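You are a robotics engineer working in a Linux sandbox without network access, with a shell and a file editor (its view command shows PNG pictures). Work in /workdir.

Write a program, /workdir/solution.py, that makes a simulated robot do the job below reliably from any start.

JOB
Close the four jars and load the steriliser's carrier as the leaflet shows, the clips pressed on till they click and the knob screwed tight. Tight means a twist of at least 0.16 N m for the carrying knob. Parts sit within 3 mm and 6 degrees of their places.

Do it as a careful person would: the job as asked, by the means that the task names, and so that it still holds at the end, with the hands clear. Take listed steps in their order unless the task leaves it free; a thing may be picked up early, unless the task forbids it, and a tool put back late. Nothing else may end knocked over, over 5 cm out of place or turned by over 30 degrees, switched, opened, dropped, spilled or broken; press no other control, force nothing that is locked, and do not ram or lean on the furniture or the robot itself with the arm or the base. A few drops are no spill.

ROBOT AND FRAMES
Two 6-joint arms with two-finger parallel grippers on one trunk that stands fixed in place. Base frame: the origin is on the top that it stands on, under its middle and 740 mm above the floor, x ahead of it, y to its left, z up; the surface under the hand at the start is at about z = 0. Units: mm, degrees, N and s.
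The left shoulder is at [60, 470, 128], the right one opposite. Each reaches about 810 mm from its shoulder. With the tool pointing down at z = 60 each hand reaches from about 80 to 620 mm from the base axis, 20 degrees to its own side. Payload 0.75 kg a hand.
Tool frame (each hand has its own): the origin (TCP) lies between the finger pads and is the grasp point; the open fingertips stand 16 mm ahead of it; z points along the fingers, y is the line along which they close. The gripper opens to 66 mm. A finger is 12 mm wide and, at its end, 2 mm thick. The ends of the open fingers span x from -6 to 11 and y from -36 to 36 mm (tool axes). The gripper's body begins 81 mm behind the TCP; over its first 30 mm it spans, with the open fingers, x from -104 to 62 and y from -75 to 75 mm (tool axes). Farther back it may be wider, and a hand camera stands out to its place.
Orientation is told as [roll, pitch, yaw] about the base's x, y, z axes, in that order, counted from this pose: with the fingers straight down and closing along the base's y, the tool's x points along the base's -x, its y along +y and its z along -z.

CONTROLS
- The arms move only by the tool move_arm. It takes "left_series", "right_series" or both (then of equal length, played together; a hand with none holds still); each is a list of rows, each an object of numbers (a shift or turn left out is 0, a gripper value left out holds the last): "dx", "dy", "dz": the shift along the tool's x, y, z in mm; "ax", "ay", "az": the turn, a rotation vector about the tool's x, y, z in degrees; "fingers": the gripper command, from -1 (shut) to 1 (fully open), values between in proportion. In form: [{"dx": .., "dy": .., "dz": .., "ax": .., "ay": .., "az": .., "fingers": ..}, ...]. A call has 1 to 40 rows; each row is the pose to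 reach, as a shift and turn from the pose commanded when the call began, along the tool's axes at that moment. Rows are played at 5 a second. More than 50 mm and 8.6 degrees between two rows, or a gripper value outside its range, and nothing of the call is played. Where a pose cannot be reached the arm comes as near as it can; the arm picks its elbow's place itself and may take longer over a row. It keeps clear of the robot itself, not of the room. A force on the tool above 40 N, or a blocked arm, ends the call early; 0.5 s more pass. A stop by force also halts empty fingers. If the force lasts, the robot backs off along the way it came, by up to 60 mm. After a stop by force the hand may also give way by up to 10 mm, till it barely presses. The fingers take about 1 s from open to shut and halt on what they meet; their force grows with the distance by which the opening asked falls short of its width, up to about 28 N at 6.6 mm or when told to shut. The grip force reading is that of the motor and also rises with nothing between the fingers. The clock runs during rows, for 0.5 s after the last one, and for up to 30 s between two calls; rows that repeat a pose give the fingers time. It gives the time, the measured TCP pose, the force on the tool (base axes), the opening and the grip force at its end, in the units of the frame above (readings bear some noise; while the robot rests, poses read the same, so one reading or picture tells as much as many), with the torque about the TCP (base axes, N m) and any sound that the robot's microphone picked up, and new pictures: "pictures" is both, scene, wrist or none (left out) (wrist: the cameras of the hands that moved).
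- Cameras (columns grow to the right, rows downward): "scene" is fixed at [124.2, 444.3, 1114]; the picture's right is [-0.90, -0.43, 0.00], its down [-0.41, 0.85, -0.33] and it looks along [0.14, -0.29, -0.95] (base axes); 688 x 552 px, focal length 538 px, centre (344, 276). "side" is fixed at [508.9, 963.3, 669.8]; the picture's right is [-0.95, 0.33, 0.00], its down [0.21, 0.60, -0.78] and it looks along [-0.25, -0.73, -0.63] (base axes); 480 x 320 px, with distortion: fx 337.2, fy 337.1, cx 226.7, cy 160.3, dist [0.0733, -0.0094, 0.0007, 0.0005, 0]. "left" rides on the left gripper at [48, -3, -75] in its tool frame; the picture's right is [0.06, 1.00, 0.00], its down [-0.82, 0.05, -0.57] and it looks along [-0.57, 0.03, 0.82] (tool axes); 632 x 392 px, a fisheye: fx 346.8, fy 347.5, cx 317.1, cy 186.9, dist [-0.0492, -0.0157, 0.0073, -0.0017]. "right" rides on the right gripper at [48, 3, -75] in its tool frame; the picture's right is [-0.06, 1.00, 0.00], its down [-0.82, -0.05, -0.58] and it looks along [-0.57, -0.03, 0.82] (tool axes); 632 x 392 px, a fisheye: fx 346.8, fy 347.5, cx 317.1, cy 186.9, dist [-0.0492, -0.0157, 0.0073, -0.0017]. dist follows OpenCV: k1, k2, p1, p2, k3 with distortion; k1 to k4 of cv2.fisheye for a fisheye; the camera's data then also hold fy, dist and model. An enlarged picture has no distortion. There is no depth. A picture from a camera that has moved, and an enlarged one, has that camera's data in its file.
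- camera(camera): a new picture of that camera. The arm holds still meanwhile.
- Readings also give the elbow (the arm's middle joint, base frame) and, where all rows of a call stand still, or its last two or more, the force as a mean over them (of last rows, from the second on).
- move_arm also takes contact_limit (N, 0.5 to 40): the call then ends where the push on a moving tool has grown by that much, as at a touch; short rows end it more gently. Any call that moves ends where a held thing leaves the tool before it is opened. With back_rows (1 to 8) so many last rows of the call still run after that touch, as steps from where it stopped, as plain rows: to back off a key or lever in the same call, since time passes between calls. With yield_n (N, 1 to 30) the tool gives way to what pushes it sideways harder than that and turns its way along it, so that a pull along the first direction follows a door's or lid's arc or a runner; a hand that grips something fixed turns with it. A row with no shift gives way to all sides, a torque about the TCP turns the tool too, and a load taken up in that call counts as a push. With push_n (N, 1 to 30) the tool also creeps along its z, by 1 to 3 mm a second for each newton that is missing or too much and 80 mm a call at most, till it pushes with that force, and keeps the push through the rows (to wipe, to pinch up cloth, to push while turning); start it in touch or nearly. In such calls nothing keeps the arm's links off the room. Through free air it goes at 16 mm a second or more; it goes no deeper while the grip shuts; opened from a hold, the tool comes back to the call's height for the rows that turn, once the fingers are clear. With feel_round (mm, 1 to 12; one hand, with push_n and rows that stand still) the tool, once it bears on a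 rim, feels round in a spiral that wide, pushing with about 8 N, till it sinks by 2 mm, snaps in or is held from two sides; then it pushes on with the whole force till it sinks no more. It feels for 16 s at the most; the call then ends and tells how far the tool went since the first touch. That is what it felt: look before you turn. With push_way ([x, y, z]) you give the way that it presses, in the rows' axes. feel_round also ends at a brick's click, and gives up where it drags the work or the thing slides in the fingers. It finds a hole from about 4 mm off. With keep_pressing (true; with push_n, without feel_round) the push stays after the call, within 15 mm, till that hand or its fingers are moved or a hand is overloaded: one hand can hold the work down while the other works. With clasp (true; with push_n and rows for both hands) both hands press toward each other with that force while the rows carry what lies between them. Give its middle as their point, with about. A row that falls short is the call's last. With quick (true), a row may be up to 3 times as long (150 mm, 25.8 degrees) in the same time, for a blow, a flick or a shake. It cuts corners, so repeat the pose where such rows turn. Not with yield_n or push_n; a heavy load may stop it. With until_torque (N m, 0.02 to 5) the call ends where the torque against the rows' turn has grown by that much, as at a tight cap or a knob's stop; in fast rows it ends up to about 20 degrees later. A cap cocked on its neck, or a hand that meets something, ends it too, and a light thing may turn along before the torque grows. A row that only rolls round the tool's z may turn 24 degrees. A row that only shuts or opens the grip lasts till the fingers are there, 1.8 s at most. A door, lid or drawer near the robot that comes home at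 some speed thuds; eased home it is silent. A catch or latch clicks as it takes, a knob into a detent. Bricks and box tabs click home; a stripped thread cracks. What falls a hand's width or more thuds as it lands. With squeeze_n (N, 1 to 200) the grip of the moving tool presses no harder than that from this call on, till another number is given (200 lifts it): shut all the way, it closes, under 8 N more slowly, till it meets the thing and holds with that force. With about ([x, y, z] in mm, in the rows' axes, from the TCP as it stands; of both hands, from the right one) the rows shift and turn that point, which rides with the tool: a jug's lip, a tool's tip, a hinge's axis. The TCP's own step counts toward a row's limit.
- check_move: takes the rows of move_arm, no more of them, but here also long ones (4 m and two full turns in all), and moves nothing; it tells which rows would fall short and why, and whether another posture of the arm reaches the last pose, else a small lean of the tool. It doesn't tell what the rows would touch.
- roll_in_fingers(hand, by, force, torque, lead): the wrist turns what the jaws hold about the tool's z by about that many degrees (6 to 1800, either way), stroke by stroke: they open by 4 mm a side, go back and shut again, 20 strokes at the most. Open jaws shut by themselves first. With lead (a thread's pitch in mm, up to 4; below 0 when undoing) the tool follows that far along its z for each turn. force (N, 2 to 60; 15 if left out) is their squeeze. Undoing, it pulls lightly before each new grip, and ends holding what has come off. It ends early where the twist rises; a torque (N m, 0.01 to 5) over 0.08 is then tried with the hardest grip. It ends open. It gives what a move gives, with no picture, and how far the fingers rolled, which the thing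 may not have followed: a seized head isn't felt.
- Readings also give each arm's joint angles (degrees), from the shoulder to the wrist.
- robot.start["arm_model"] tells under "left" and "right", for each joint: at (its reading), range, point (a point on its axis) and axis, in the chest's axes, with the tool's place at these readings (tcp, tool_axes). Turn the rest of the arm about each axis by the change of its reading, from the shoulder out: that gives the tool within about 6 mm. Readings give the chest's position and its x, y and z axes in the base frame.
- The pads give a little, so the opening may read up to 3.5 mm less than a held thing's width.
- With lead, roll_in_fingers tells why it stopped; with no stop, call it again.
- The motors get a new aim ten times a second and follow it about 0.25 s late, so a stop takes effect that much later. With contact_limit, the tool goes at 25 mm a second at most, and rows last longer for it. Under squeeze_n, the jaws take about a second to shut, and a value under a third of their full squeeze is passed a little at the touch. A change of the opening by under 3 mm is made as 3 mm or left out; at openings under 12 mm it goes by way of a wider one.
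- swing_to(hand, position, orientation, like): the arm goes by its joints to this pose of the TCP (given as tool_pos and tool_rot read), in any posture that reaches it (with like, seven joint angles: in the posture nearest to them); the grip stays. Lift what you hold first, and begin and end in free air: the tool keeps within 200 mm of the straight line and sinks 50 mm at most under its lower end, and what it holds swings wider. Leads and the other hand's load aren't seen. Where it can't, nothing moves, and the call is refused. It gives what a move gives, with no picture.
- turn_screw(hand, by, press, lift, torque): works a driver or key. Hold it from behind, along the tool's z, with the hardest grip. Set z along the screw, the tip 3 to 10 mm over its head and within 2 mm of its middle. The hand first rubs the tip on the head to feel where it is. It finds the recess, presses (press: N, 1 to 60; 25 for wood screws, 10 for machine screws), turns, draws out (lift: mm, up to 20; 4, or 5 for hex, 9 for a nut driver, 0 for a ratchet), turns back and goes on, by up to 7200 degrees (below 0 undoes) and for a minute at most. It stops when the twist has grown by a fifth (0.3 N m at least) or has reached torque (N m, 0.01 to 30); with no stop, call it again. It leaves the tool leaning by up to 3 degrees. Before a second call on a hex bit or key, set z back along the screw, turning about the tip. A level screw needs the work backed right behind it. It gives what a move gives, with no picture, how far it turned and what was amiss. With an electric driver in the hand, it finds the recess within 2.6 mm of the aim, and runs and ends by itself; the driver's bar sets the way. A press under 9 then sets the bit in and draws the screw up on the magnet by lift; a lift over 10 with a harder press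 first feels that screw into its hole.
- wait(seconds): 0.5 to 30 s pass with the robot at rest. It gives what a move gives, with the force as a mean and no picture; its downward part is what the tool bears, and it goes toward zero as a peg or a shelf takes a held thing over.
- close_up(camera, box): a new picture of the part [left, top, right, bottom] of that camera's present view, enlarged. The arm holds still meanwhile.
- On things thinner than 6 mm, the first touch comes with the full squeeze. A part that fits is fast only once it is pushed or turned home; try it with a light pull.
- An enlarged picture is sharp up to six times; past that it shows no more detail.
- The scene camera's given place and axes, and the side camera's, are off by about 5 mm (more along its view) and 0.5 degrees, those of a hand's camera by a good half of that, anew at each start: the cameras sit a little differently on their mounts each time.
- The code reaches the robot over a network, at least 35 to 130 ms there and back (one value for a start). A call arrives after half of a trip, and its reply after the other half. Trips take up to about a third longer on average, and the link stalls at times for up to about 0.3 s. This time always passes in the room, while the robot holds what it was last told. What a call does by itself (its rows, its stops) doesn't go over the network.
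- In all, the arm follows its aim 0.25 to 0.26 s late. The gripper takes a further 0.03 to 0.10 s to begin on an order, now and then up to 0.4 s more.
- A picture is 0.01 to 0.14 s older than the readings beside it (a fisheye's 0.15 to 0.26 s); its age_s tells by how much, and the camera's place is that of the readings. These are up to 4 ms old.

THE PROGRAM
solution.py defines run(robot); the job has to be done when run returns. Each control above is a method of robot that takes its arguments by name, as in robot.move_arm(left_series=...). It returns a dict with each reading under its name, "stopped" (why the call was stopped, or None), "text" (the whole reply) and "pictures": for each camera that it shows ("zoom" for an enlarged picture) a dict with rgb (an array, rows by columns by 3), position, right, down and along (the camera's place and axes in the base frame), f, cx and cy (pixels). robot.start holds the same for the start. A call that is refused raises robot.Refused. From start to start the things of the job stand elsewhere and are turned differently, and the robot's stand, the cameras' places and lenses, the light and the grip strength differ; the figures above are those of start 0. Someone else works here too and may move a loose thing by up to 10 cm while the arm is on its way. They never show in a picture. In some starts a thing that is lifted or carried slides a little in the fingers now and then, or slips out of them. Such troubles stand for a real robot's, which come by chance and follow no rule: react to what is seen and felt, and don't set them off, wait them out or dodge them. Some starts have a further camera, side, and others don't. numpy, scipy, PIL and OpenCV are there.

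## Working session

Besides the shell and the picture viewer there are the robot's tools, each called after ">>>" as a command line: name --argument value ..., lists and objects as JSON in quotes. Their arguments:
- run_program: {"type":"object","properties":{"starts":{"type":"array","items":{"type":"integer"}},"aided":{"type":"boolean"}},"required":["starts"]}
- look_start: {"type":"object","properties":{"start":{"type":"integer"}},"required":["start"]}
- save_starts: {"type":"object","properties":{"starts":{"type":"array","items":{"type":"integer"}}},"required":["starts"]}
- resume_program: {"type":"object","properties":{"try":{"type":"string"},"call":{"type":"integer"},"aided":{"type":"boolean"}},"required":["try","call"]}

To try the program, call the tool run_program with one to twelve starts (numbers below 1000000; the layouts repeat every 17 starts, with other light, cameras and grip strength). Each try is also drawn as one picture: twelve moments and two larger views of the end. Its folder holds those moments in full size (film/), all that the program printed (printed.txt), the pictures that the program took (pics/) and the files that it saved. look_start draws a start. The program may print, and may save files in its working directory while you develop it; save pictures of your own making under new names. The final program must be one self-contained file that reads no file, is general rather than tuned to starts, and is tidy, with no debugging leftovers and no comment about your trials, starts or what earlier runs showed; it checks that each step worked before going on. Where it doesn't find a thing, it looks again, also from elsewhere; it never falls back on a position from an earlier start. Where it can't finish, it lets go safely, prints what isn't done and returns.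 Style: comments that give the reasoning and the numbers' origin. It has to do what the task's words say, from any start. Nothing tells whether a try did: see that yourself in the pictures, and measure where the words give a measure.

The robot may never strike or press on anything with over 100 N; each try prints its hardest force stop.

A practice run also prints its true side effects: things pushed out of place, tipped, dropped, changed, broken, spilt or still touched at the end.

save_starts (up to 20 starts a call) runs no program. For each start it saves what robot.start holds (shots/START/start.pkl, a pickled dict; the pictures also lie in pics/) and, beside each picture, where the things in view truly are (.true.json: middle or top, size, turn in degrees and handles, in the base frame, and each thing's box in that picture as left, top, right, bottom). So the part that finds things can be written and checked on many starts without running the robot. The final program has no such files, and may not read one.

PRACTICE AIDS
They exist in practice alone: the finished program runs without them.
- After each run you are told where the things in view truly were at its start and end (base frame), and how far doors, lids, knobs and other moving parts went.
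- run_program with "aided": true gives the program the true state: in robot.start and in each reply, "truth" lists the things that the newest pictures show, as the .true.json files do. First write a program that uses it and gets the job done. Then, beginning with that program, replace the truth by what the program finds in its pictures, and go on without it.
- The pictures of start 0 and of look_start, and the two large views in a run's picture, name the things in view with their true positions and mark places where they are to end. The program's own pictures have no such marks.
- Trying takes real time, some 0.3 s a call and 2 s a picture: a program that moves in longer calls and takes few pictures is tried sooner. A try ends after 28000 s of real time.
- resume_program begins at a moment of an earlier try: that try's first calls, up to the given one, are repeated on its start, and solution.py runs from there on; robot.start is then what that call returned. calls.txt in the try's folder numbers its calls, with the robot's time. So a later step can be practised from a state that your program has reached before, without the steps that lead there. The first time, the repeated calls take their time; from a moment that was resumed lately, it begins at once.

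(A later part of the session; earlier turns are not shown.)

View /tmp/a.png

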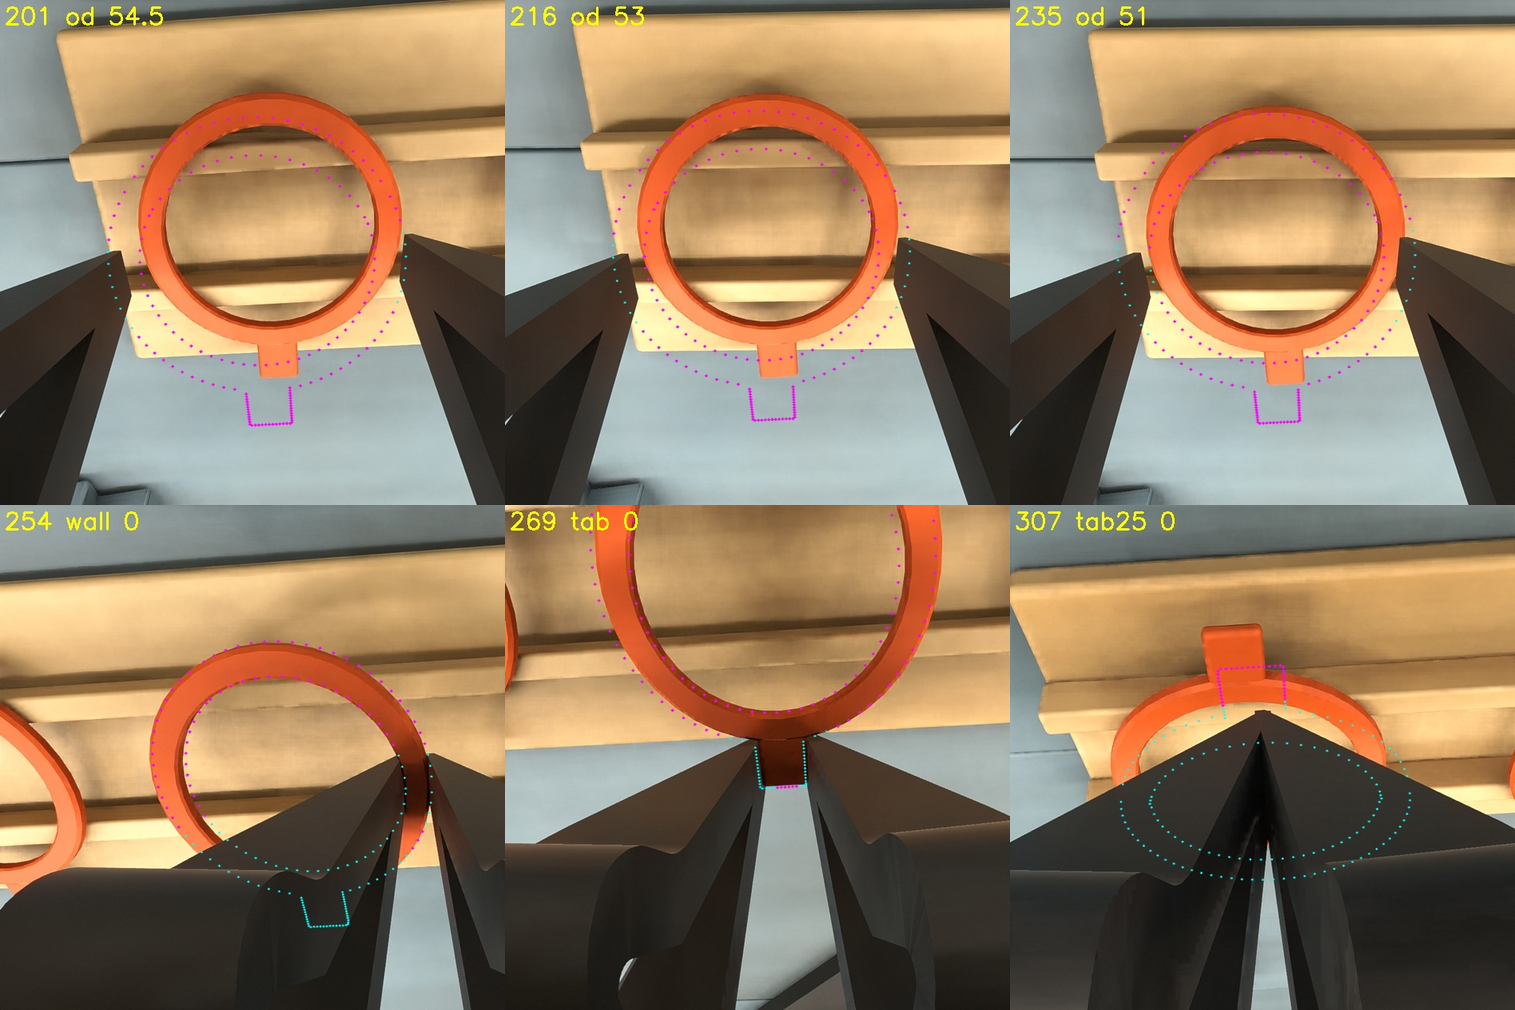

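```bash
cd /workdir; ls; wc -l src/*.py; cat mk.sh
```

```text
dev
mk.sh
mont.py
pics
runs
shots
solution.py
src
start0
  113 src/a_geometry.py
  103 src/b_camera.py
  302 src/c_arm.py
  140 src/d_room.py
  224 src/e_edges.py
   98 src/f_shapes.py
  179 src/g_find.py
  260 src/h_bench.py
  172 src/i_plan.py
  185 src/j_hands.py
   87 src/k_job.py
 1863 total
#!/bin/bash
cd /workdir; cat src/[a-z]_*.py "$@" dev/rec.py > solution.py; python3 -c "import ast;ast.parse(open('solution.py').read())"
```

```bash
cd /workdir; cat src/a_geometry.py src/b_camera.py src/c_arm.py
```

```text
"""Close four preserving jars and load the steriliser's carrier.

Units are mm, degrees and N. A pose is a 4 x 4 matrix; most helpers also take stacks of poses.
The world frame is the robot's base frame, with z = 0 on the table.
"""
import copy
import functools
import itertools

import cv2
import numpy as np
from scipy import ndimage, optimize
from scipy.spatial.transform import Rotation


class Trouble(Exception):
    """A step did not go as planned; the caller looks again and retries."""


class Lost(Trouble):
    """A thing is not where it was thought to be."""

    def __init__(self, thing):
        super().__init__(f"the {thing.kind.name} is not where it was")
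        self.thing = thing


# ---------------------------------------------------------------------------------------------
# Geometry
# ---------------------------------------------------------------------------------------------

def turn(axis, angle):
    """The pose that turns about the axis 'x', 'y' or 'z'."""
    angle = np.radians(angle)
    i, j = {"x": (1, 2), "y": (2, 0), "z": (0, 1)}[axis]
    pose = np.tile(np.eye(4), np.shape(angle) + (1, 1))
    pose[..., i, i] = pose[..., j, j] = np.cos(angle)
    pose[..., j, i] = np.sin(angle)
    pose[..., i, j] = -np.sin(angle)
    return pose


def shift(x=0.0, y=0.0, z=0.0):
    offset = np.stack(np.broadcast_arrays(x, y, z), -1)
    pose = np.tile(np.eye(4), offset.shape[:-1] + (1, 1))
    pose[..., :3, 3] = offset
    return pose


def to_pose(six):
    """The pose of a shift and a rotation vector, six numbers in all."""
    six = np.asarray(six, float)
    pose = shift(six[..., 0], six[..., 1], six[..., 2])
    turns = Rotation.from_rotvec(np.radians(six[..., 3:]).reshape(-1, 3)).as_matrix()
    pose[..., :3, :3] = turns.reshape(six.shape[:-1] + (3, 3))
    return pose


def to_six(pose):
    turns = Rotation.from_matrix(pose[..., :3, :3].reshape(-1, 3, 3)).as_rotvec(degrees=True)
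    return np.concatenate([pose[..., :3, 3], turns.reshape(pose.shape[:-2] + (3,))], -1)


def inverse(pose):
    return np.linalg.inv(pose)


def apply(pose, points):
    """Points (n x 3) carried by a pose, or by each pose of a stack."""
    return np.asarray(points, float) @ np.swapaxes(pose[..., :3, :3], -1, -2) + pose[..., None, :3, 3]


def nudge(pose, six):
    """The pose shifted along, and turned in place about, the axes of its parent frame."""
    step = to_pose(six)
    moved = step @ pose
    moved[..., :3, 3] = pose[..., :3, 3] + step[..., :3, 3]
    return moved


def gap(pose, start):
    """The six numbers with which nudge() takes start to pose."""
    step = pose @ inverse(start)
    step[..., :3, 3] = pose[..., :3, 3] - start[..., :3, 3]
    return to_six(step)


def length(vectors):
    return np.linalg.norm(vectors, axis=-1)


def unit(vectors):
    return vectors / (length(vectors)[..., None] + 1e-12)


def wrap(angle, period=360.0):
    return (angle + period / 2) % period - period / 2


def bearing(vector):
    return np.degrees(np.arctan2(vector[..., 1], vector[..., 0]))


def lean(pose):
    """The angle between a pose's z axis and the vertical."""
    return np.degrees(np.arccos(np.clip(pose[..., 2, 2], -1, 1)))


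def grid(*axes):
    """All combinations of the given values, one in each row."""
    return np.stack(np.meshgrid(*axes, indexing="ij"), -1).reshape(-1, len(axes)).astype(float)


# ---------------------------------------------------------------------------------------------
# Cameras
# ---------------------------------------------------------------------------------------------

class View:
    """One picture with its lens and its pose (x right, y down, z along the view)."""

    def __init__(self, picture):
        self.rgb = np.ascontiguousarray(picture["rgb"])
        self.pose = shift(*picture["position"])
        axes = np.transpose([picture["right"], picture["down"], picture["along"]])
        self.pose[:3, :3] = Rotation.from_matrix(axes).as_matrix()
        self.focal = np.array([picture["f"], picture.get("fy", picture["f"])], float)
        self.centre = np.array([picture["cx"], picture["cy"]], float)
        self.fisheye = picture["dist"] if picture.get("model") == "fisheye" else None
        self.hidden = np.zeros(self.rgb.shape[:2], bool)    # pixels that show the robot itself
        self.layers = {}

    def layer(self, name, make):
        """An image worked out from the picture, made only once."""
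        if name not in self.layers:
            self.layers[name] = make()
        return self.layers[name]

    @property
    def colours(self):
        return self.layer("colours", lambda: self.rgb.astype(np.float32))

    @property
    def eye(self):
        return self.pose[:3, 3]

    @property
    def size(self):
        return np.array(self.rgb.shape[1::-1])

    def at(self, pose):
        """The same picture, taken to have been shot from another pose."""
        other = copy.copy(self)
        other.pose, other.layers = pose, dict(self.layers)
        return other

    def scale(self, pose):
        """Pixels per mm at this place."""
        return self.focal[0] / length(pose[:3, 3] - self.eye)

    def bend(self, angle):
        """The fisheye's radius, in focal lengths, for a ray at this angle (radians)."""
        return angle * np.polyval([*self.fisheye[::-1], 1.0], angle * angle)

    def pixels(self, points):
        local = (np.asarray(points, float) - self.eye) @ self.pose[:3, :3]
        if self.fisheye is None:
            flat = local[..., :2] / np.maximum(local[..., 2:], 1e-3)
        else:
            # The lens polynomial holds only a little beyond the picture's corners (1.15 rad).
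            angle = np.arctan2(length(local[..., :2]), local[..., 2])
            radius = np.where(angle < 1.3, self.bend(angle), angle)
            flat = unit(local[..., :2]) * radius[..., None]
        return flat * self.focal + self.centre

    def rays(self, pixels):
        flat = (np.asarray(pixels, float) - self.centre) / self.focal
        if self.fisheye is not None:
            radius = angle = length(flat)[..., None] + 1e-9
            for _ in range(8):
                angle = angle * radius / self.bend(angle)
            flat = unit(flat) * np.tan(angle)
        return unit(np.concatenate([flat, np.ones_like(flat[..., :1])], -1)) @ self.pose[:3, :3].T

    def on_level(self, pixels, height):
        """Where the rays of these pixels meet the level plane at this height."""
        rays = self.rays(pixels)
        return self.eye + rays * (height - self.eye[2]) / np.minimum(rays[..., 2:], -1e-3)

    def shows(self, pixels, border=3):
        """Which pixels lie in the picture and not on the robot."""
        inside = np.all((pixels >= border) & (pixels < self.size - 1 - border), -1)
        return inside & ~self.sample(self.hidden, pixels)

    def sample(self, image, pixels):
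        cells = np.clip(np.rint(pixels), 0, self.size - 1).astype(int)
        return image[cells[..., 1], cells[..., 0]]

    def hide(self, points, margin):
        """Mark the convex hull of these points, widened by margin pixels, as robot."""
        hull = cv2.convexHull(np.clip(self.pixels(points), -2e4, 2e4).astype(np.int32))
        mask = self.hidden.astype(np.uint8)
        cv2.fillConvexPoly(mask, hull, 1)
        cv2.polylines(mask, [hull], True, 1, max(1, int(2 * margin)))
        self.hidden = mask > 0

    def box_round(self, points, margin, aspect):
        """A close-up box of this width-to-height ratio that holds the points, as far as it can."""
        pixels = np.clip(self.pixels(points), 0, self.size)
        low, high = pixels.min(0) - margin, pixels.max(0) + margin
        # Enlarging more than six times shows no more detail.
        width = max(high[0] - low[0], (high[1] - low[1]) * aspect, self.size[0] / 6)
        span = np.minimum([width, width / aspect], self.size)
        low = np.clip((low + high - span) / 2, 0, self.size - span)
        return [int(v) for v in (*low, *(low + span))]


# ---------------------------------------------------------------------------------------------
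# Arms
# ---------------------------------------------------------------------------------------------

# Link lengths and joint ranges as robot.start["arm_model"] gives them. Joints are counted here so
# that both arms share one chain; MIRROR turns them into the left arm's readings.
SHOULDERS = {"left": shift(60, 470, 128), "right": shift(60, -470, 128)}
MIRROR = {"left": np.array([-1, 1, 1, -1, 1, -1]), "right": np.ones(6)}
ELBOW_OFFSET, UPPER_ARM, FOREARM, HAND_LENGTH = 59.55, 300.0, 300.0, 200.0
FINGERS_DOWN = turn("y", 180)       # the tool pose that reads as roll = pitch = yaw = 0
FULL_OPENING = 66.0

# The joints are kept some degrees inside their ranges, which leaves room for the lead of the aim.
# The elbow is also kept from stretching out and the wrist from straightening, where a small move
# of the tool takes a large one of the joints.
JOINT_LOW = np.array([-165, -95, 26, -160, 14, -166])
JOINT_HIGH = np.array([165, 64, 168, 160, 120, 166])

# Rough link masses (kg). They only give the shape of the gravity load; its effect is learnt.
UPPER_ARM_MASS, FOREARM_MASS, HAND_MASS = 0.8, 0.95, 1.1


def chain(joints):
    """The poses of the upper arm, forearm and tool, seen from the shoulder."""
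    q = np.moveaxis(np.asarray(joints, float), -1, 0)
    upper = turn("z", q[0]) @ turn("y", q[1])
    fore = upper @ shift(ELBOW_OFFSET, 0, UPPER_ARM) @ turn("y", q[2] - 90)
    wrist = fore @ shift(FOREARM) @ turn("x", q[3]) @ turn("y", q[4]) @ turn("x", q[5])
    return upper, fore, wrist @ shift(HAND_LENGTH) @ turn("y", 90)


def solve_chain(tool):
    """The joints, elbow up and wrist bent down, for tool poses seen from the shoulder.

    Out of reach the elbow comes out straight, which JOINT_LOW rules out.
    """
    wrist = tool[..., :3, 3] - HAND_LENGTH * tool[..., :3, 2]
    upper = np.hypot(ELBOW_OFFSET, UPPER_ARM)
    crank = np.arctan2(ELBOW_OFFSET, UPPER_ARM)
    bend = np.arccos(np.clip((length(wrist) ** 2 - upper ** 2 - FOREARM ** 2) / (2 * upper * FOREARM), -1, 1))
    rise = (np.arctan2(length(wrist[..., :2]), wrist[..., 2])
            - np.arctan2(FOREARM * np.sin(bend), upper + FOREARM * np.cos(bend)))
    waist, shoulder, elbow = bearing(wrist), np.degrees(rise - crank), np.degrees(bend + crank)
    rest = turn("y", 90 - shoulder - elbow) @ turn("z", -waist) @ tool @ turn("y", -90)
    hand = np.degrees([np.arctan2(rest[..., 1, 0], -rest[..., 2, 0]),
                       np.arccos(np.clip(rest[..., 0, 0], -1, 1)),
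                       np.arctan2(rest[..., 0, 1], rest[..., 0, 2])])
    return np.stack([waist, shoulder, elbow, *hand], -1)


def gravity_load(joints):
    """The torque (N m) that the arm's own weight puts on each joint."""
    upper, fore, tool = chain(joints)
    elbow, wrist = fore[..., :3, 3], tool[..., :3, 3] - HAND_LENGTH * tool[..., :3, 2]
    hand = wrist + 0.42 * HAND_LENGTH * tool[..., :3, 2]
    forearm = 0.4 * elbow + 0.6 * wrist
    on_wrist = HAND_MASS * (hand - wrist)
    on_elbow = HAND_MASS * (hand - elbow) + FOREARM_MASS * (forearm - elbow)
    on_shoulder = HAND_MASS * hand + FOREARM_MASS * forearm + UPPER_ARM_MASS * 0.7 * elbow
    pitch_axis = (fore @ turn("x", np.asarray(joints)[..., 3]))[..., :3, 1]
    levers = [(on_shoulder, upper[..., :3, 1]), (on_elbow, upper[..., :3, 1]),
              (on_wrist, fore[..., :3, 0]), (on_wrist, pitch_axis)]
    loads = [np.sum(np.cross(lever, [0, 0, -9.81e-3]) * axis, -1) for lever, axis in levers]
    return np.stack([0 * loads[0], *loads, 0 * loads[0]], -1)


def jacobian(joints):
    """The tool's shift and turn (rows) for one degree of each joint (columns)."""
    return gap(chain(joints + 0.01 * np.eye(6))[2], chain(joints)[2]).T / 0.01


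def resample(path, pace, gentle=False):
    """A path of joints in even steps of the tool, with short ones at its ends if gentle."""
    tools = chain(path)[2]
    steps = gap(tools[1:], tools[:-1])
    # A row may be 50 mm or 8.6 degrees long, so a degree counts for 5.8 mm.
    way = np.cumsum([0, *np.maximum(length(steps[:, :3]), 5.8 * length(steps[:, 3:])) + 1e-6])
    ends = [0.2, 0.55] if gentle and way[-1] > 3 * pace else []
    marks = np.cumsum([0, *ends, *np.ones(int(way[-1] / pace - 2 * sum(ends)) + 1), *ends[::-1]])
    return np.transpose([np.interp(marks / marks[-1], way / way[-1], joint) for joint in path.T])


class Lead:
    """How far each joint's aim must lie beyond the place where the joint is to come to rest.

    A soft joint hangs under its load and stops short by its friction, which grows with the load
    and depends on the side that it comes from. A Kalman filter learns these three parts, and a
    fourth that holds only nearby, from every free move.
    """

    # Rows that are repeated scatter by this much at the tool (mm and degrees).
    SCATTER = np.array([0.8, 0.8, 1.4, 0.2, 0.2, 0.15])

    def __init__(self):
        # First guesses, from stepping each joint to and fro.
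        self.weights = grid([0], [0.15] * 6, [0], [0])
        self.weights[1:3] = [-0.1, 0.3, 0.04, 0], [-0.09, 0.15, 0.04, 0]
        self.weights[3:5, 0] = -0.45, -0.25
        self.doubt = np.diag(np.tile([0.08, 0.12, 0.04, 0.1], 6) ** 2)

    @staticmethod
    def terms(joints, sides):
        load = gravity_load(joints)
        return np.stack([load, sides, sides * np.abs(load), np.ones_like(load)], -1)

    def expect(self, joints, sides):
        return np.sum(self.terms(joints, sides) * self.weights, -1)

    def learn(self, joints, sides, lead, travel, scatter=1.0):
        drift = min(0.01 + 0.003 * travel, 0.08)
        self.doubt += np.diag(np.tile([0, drift / 5, 0, drift], 6) ** 2)
        moved = sides != 0
        terms = (np.eye(6)[:, :, None] * self.terms(joints, sides)).reshape(6, 24)[moved]
        scatter = (np.linalg.pinv(jacobian(joints)) * self.SCATTER * scatter)[moved]
        noise = scatter @ scatter.T + 0.03 ** 2 * np.eye(len(scatter))
        gain = self.doubt @ terms.T @ np.linalg.inv(terms @ self.doubt @ terms.T + noise)
        self.weights += (gain @ (lead[moved] - terms @ self.weights.ravel())).reshape(6, 4)
        self.doubt -= gain @ terms @ self.doubt


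class Arm:
    """One arm with its hand camera. Joints are always those that the motors read."""

    # The readings' error, found by calibration: an offset and a flex under load (degrees per N m)
    # for each joint, then shift and turn of the shoulder and of the camera on the hand.
    OFFSET, FLEX, BASE, MOUNT = slice(0, 6), slice(6, 12), slice(12, 18), slice(18, 24)
    # What this make of arm has in common, and how far one arm may differ from that.
    USUAL = np.array([0, -0.1, 0.25, 0, 0, 0, 0, 0, -0.06, -0.08, -0.02, 0, *[0] * 12])
    SPREAD = np.array([1, 0.6, 0.6, 3, 3, 3, 0.01, 0.03, 0.07, 0.07, 0.07, 0.01,
                       10, 10, 2, 0.3, 0.3, 0.3, 3, 3, 3, 0.35, 0.35, 0.35])

    def __init__(self, robot, side):
        self.robot, self.side = robot, side
        self.lens = View(robot.start["pictures"][side])
        self.mount = inverse(self.read_pose(robot.start)) @ self.lens.pose
        self.errors = self.USUAL.copy()
        self.lead = Lead()
        self.aim = None         # the commanded joints; None while they are not known
        self.goal = None        # the joints at which it was last to settle
        self.take(robot.start)

    # ----- where the arm is

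    def read_pose(self, reply):
        pose = shift(*reply[self.side + "_tool_pos"])
        pose[:3, :3] = Rotation.from_euler("xyz", reply[self.side + "_tool_rot"], degrees=True).as_matrix()
        return pose @ FINGERS_DOWN

    def read_joints(self, pose):
        return solve_chain(inverse(SHOULDERS[self.side]) @ pose)

    def take(self, reply):
        self.reply = reply
        self.joints = self.read_joints(self.read_pose(reply))
        self.opening = reply[self.side + "_grip_width"]

    def links(self, joints, errors=None):
        """The true poses of the upper arm, forearm and tool for these joint readings."""
        errors = self.errors if errors is None else errors
        true = joints + errors[..., self.OFFSET] + errors[..., self.FLEX] * gravity_load(joints)
        base = SHOULDERS[self.side] @ to_pose(errors[..., self.BASE])
        return [base @ link for link in chain(true)]

    def tool(self, joints=None):
        return self.links(self.joints if joints is None else joints)[2]

    def camera(self, joints, errors=None):
        errors = self.errors if errors is None else errors
        return self.links(joints, errors)[2] @ nudge(self.mount, errors[..., self.MOUNT])

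    def solve(self, tool):
        """The joint readings at which the tool truly has this pose."""
        base = SHOULDERS[self.side] @ to_pose(self.errors[self.BASE])
        joints = solve_chain(inverse(base) @ tool) - self.errors[self.OFFSET]
        return joints - self.errors[self.FLEX] * gravity_load(joints)

    @staticmethod
    def allows(joints):
        return np.all((joints >= JOINT_LOW) & (joints <= JOINT_HIGH), -1)

    def without_fingers(self, view, opening):
        levels = [16, -20, -58]
        spans = np.transpose([*finger_outline(opening, levels), levels])
        corners = np.vstack([grid(span[:2], span[2:4], span[4:]) for span in spans])
        view = view.at(self.camera(self.joints))
        for side in (1, -1):
            view.hide(apply(self.tool(), corners * [1, side, 1]), 0.02 * view.focal[0])
        return view

    def picture(self, points=None, margin=25):
        """An enlarged picture of these points, or else the whole view, with the fingers masked."""
        if points is None:
            shot = self.robot.camera(camera=self.side)["pictures"][self.side]
        else:
            box = self.lens.at(self.camera(self.joints)).box_round(points, margin, 1.0)
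            shot = self.robot.close_up(camera=self.side, box=box)["pictures"]["zoom"]
        return self.without_fingers(View(shot), self.opening)

    # ----- moving

    def swing(self, aim):
        """Set the joints' aims outright. Rows meet their pose only to about 1 mm; this repeats to 0.3."""
        pose = SHOULDERS[self.side] @ chain(aim)[2]
        angles = Rotation.from_matrix((pose @ FINGERS_DOWN)[:3, :3]).as_euler("xyz", degrees=True)
        like = np.insert(aim * MIRROR[self.side], 2, 0.0)
        try:
            self.take(self.robot.swing_to(hand=self.side, position=pose[:3, 3].tolist(),
                                          orientation=angles.tolist(), like=like.tolist()))
        except self.robot.Refused:
            if self.aim is None:
                raise
            self.send(resample(np.array([self.aim, aim]), 6)[1:])
        self.aim = None if self.reply["stopped"] else aim
        return self.reply["stopped"]

    def anchor(self):
        """Make the commanded pose known: rows are relative to it, and a stop changes it."""
        aim = self.joints + self.lead.expect(self.joints, np.zeros(6))
        self.swing(aim)
        self.aim = aim

    def send(self, aims, fingers=None, **options):
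        """Play one row for each aim. Tells why the robot stopped early, if it did."""
        tools = chain(np.vstack([self.aim, aims]))[2]
        rows = [dict(zip(("dx", "dy", "dz", "ax", "ay", "az"), row.tolist()))
                for row in to_six(inverse(tools[0]) @ tools[1:])]
        if fingers is not None:
            rows = [dict(row, fingers=fingers) for row in rows]
        self.take(self.robot.move_arm(**{self.side + "_series": rows}, **options))
        self.aim = None if self.reply["stopped"] else aims[-1]
        return self.reply["stopped"]

    def follow(self, path, pace=40.0, learn=True, **options):
        """Run along a path of joints, at about pace mm a row, with each joint's lead added."""
        if self.aim is None:
            self.anchor()
        path = resample(np.vstack([self.joints, path]), pace, gentle=True)
        sides = np.zeros_like(path)
        for i in range(1, len(path)):
            # A joint that has next to no way left is not worth turning back.
            needed = np.abs(path[i - 1:] - path[i - 1]).max(0) > 0.05
            sides[i] = np.where(needed, np.sign(path[i] - path[i - 1]), sides[i - 1])
        aims = np.vstack([self.aim, (path + self.lead.expect(path, sides))[1:]])
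        # Where a joint turns back its lead jumps, which can make a row too long.
        aims = np.vstack([resample(aims[i:i + 2], 47)[1:] for i in range(len(aims) - 1)] + [aims[-1]])
        # Calls are short enough for their turn to stay under half a circle.
        for part in np.array_split(aims, (len(aims) - 1) // 22 + 1):
            if self.send(part, **options):
                return self.reply["stopped"]
        if learn:
            # Only a joint that has come a fair way from one side shows its friction.
            sides = sides[-1] * (np.abs(path[-4:] - path[-1]).max(0) > 0.25)
            self.lead.learn(self.joints, sides, self.aim - self.joints, np.abs(path[-1] - path[0]).sum())
        return None

    def go(self, path, pace=40.0):
        """Follow a path through free air."""
        stopped = self.follow(path, pace)
        if stopped:
            raise Trouble(f"the {self.side} arm was stopped: {stopped}")

    def line(self, tool):
        """The joints along the straight line from the tool's present pose to this one."""
        start = self.tool()
        return self.solve(nudge(start, np.linspace(0, 1, 9)[1:, None] * gap(tool, start)))

    def settle(self, tool, point, away, within, tries=6):
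        """Bring a point that rides with the tool to its place, coming from the direction away.

        Tiny corrections are lost in the joints' friction, so each try backs every joint off by
        about half a degree and comes in afresh, with the lead learnt from the try before.
        """
        self.goal = self.solve(tool)
        back = self.solve(nudge(tool, [*(7 * away), 0, 0, 0])) - self.goal
        back[[0, 3]] = 0.4, -0.6    # waist and forearm roll, in the senses that cancel at the tool
        back = np.copysign(np.maximum(np.abs(back), 0.4), back)
        for done in range(tries):
            for joints in (self.goal + back, self.goal):
                way = joints - self.joints
                if self.swing(joints + self.lead.expect(joints, np.sign(way))):
                    raise Trouble(f"the {self.side} arm was stopped: {self.reply['stopped']}")
                self.lead.learn(self.joints, np.sign(way) * (np.abs(way) > 0.2), self.aim - self.joints,
                                np.abs(way).sum(), 0.4)
            log('  settle',self.miss(tool, point))  # DEV
            if length(self.miss(tool, point) / within) < 1 + 0.12 * done:
                break

    def advance(self, tool):
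        """Go on the way that the arm has settled, with the same leads."""
        goal, self.goal = self.goal, self.solve(tool)
        return self.swing(self.aim + self.goal - goal)

    def miss(self, tool, point):
        """How far a point that rides with the tool is from where this pose would have it."""
        return (apply(self.tool(), [point]) - apply(tool, [point]))[0]

    def set_fingers(self, opening, squeeze=200):
        if self.aim is None:
            self.anchor()
        self.send(np.tile(self.aim, (3, 1)), float(2 * opening / FULL_OPENING - 1), squeeze_n=squeeze)
```

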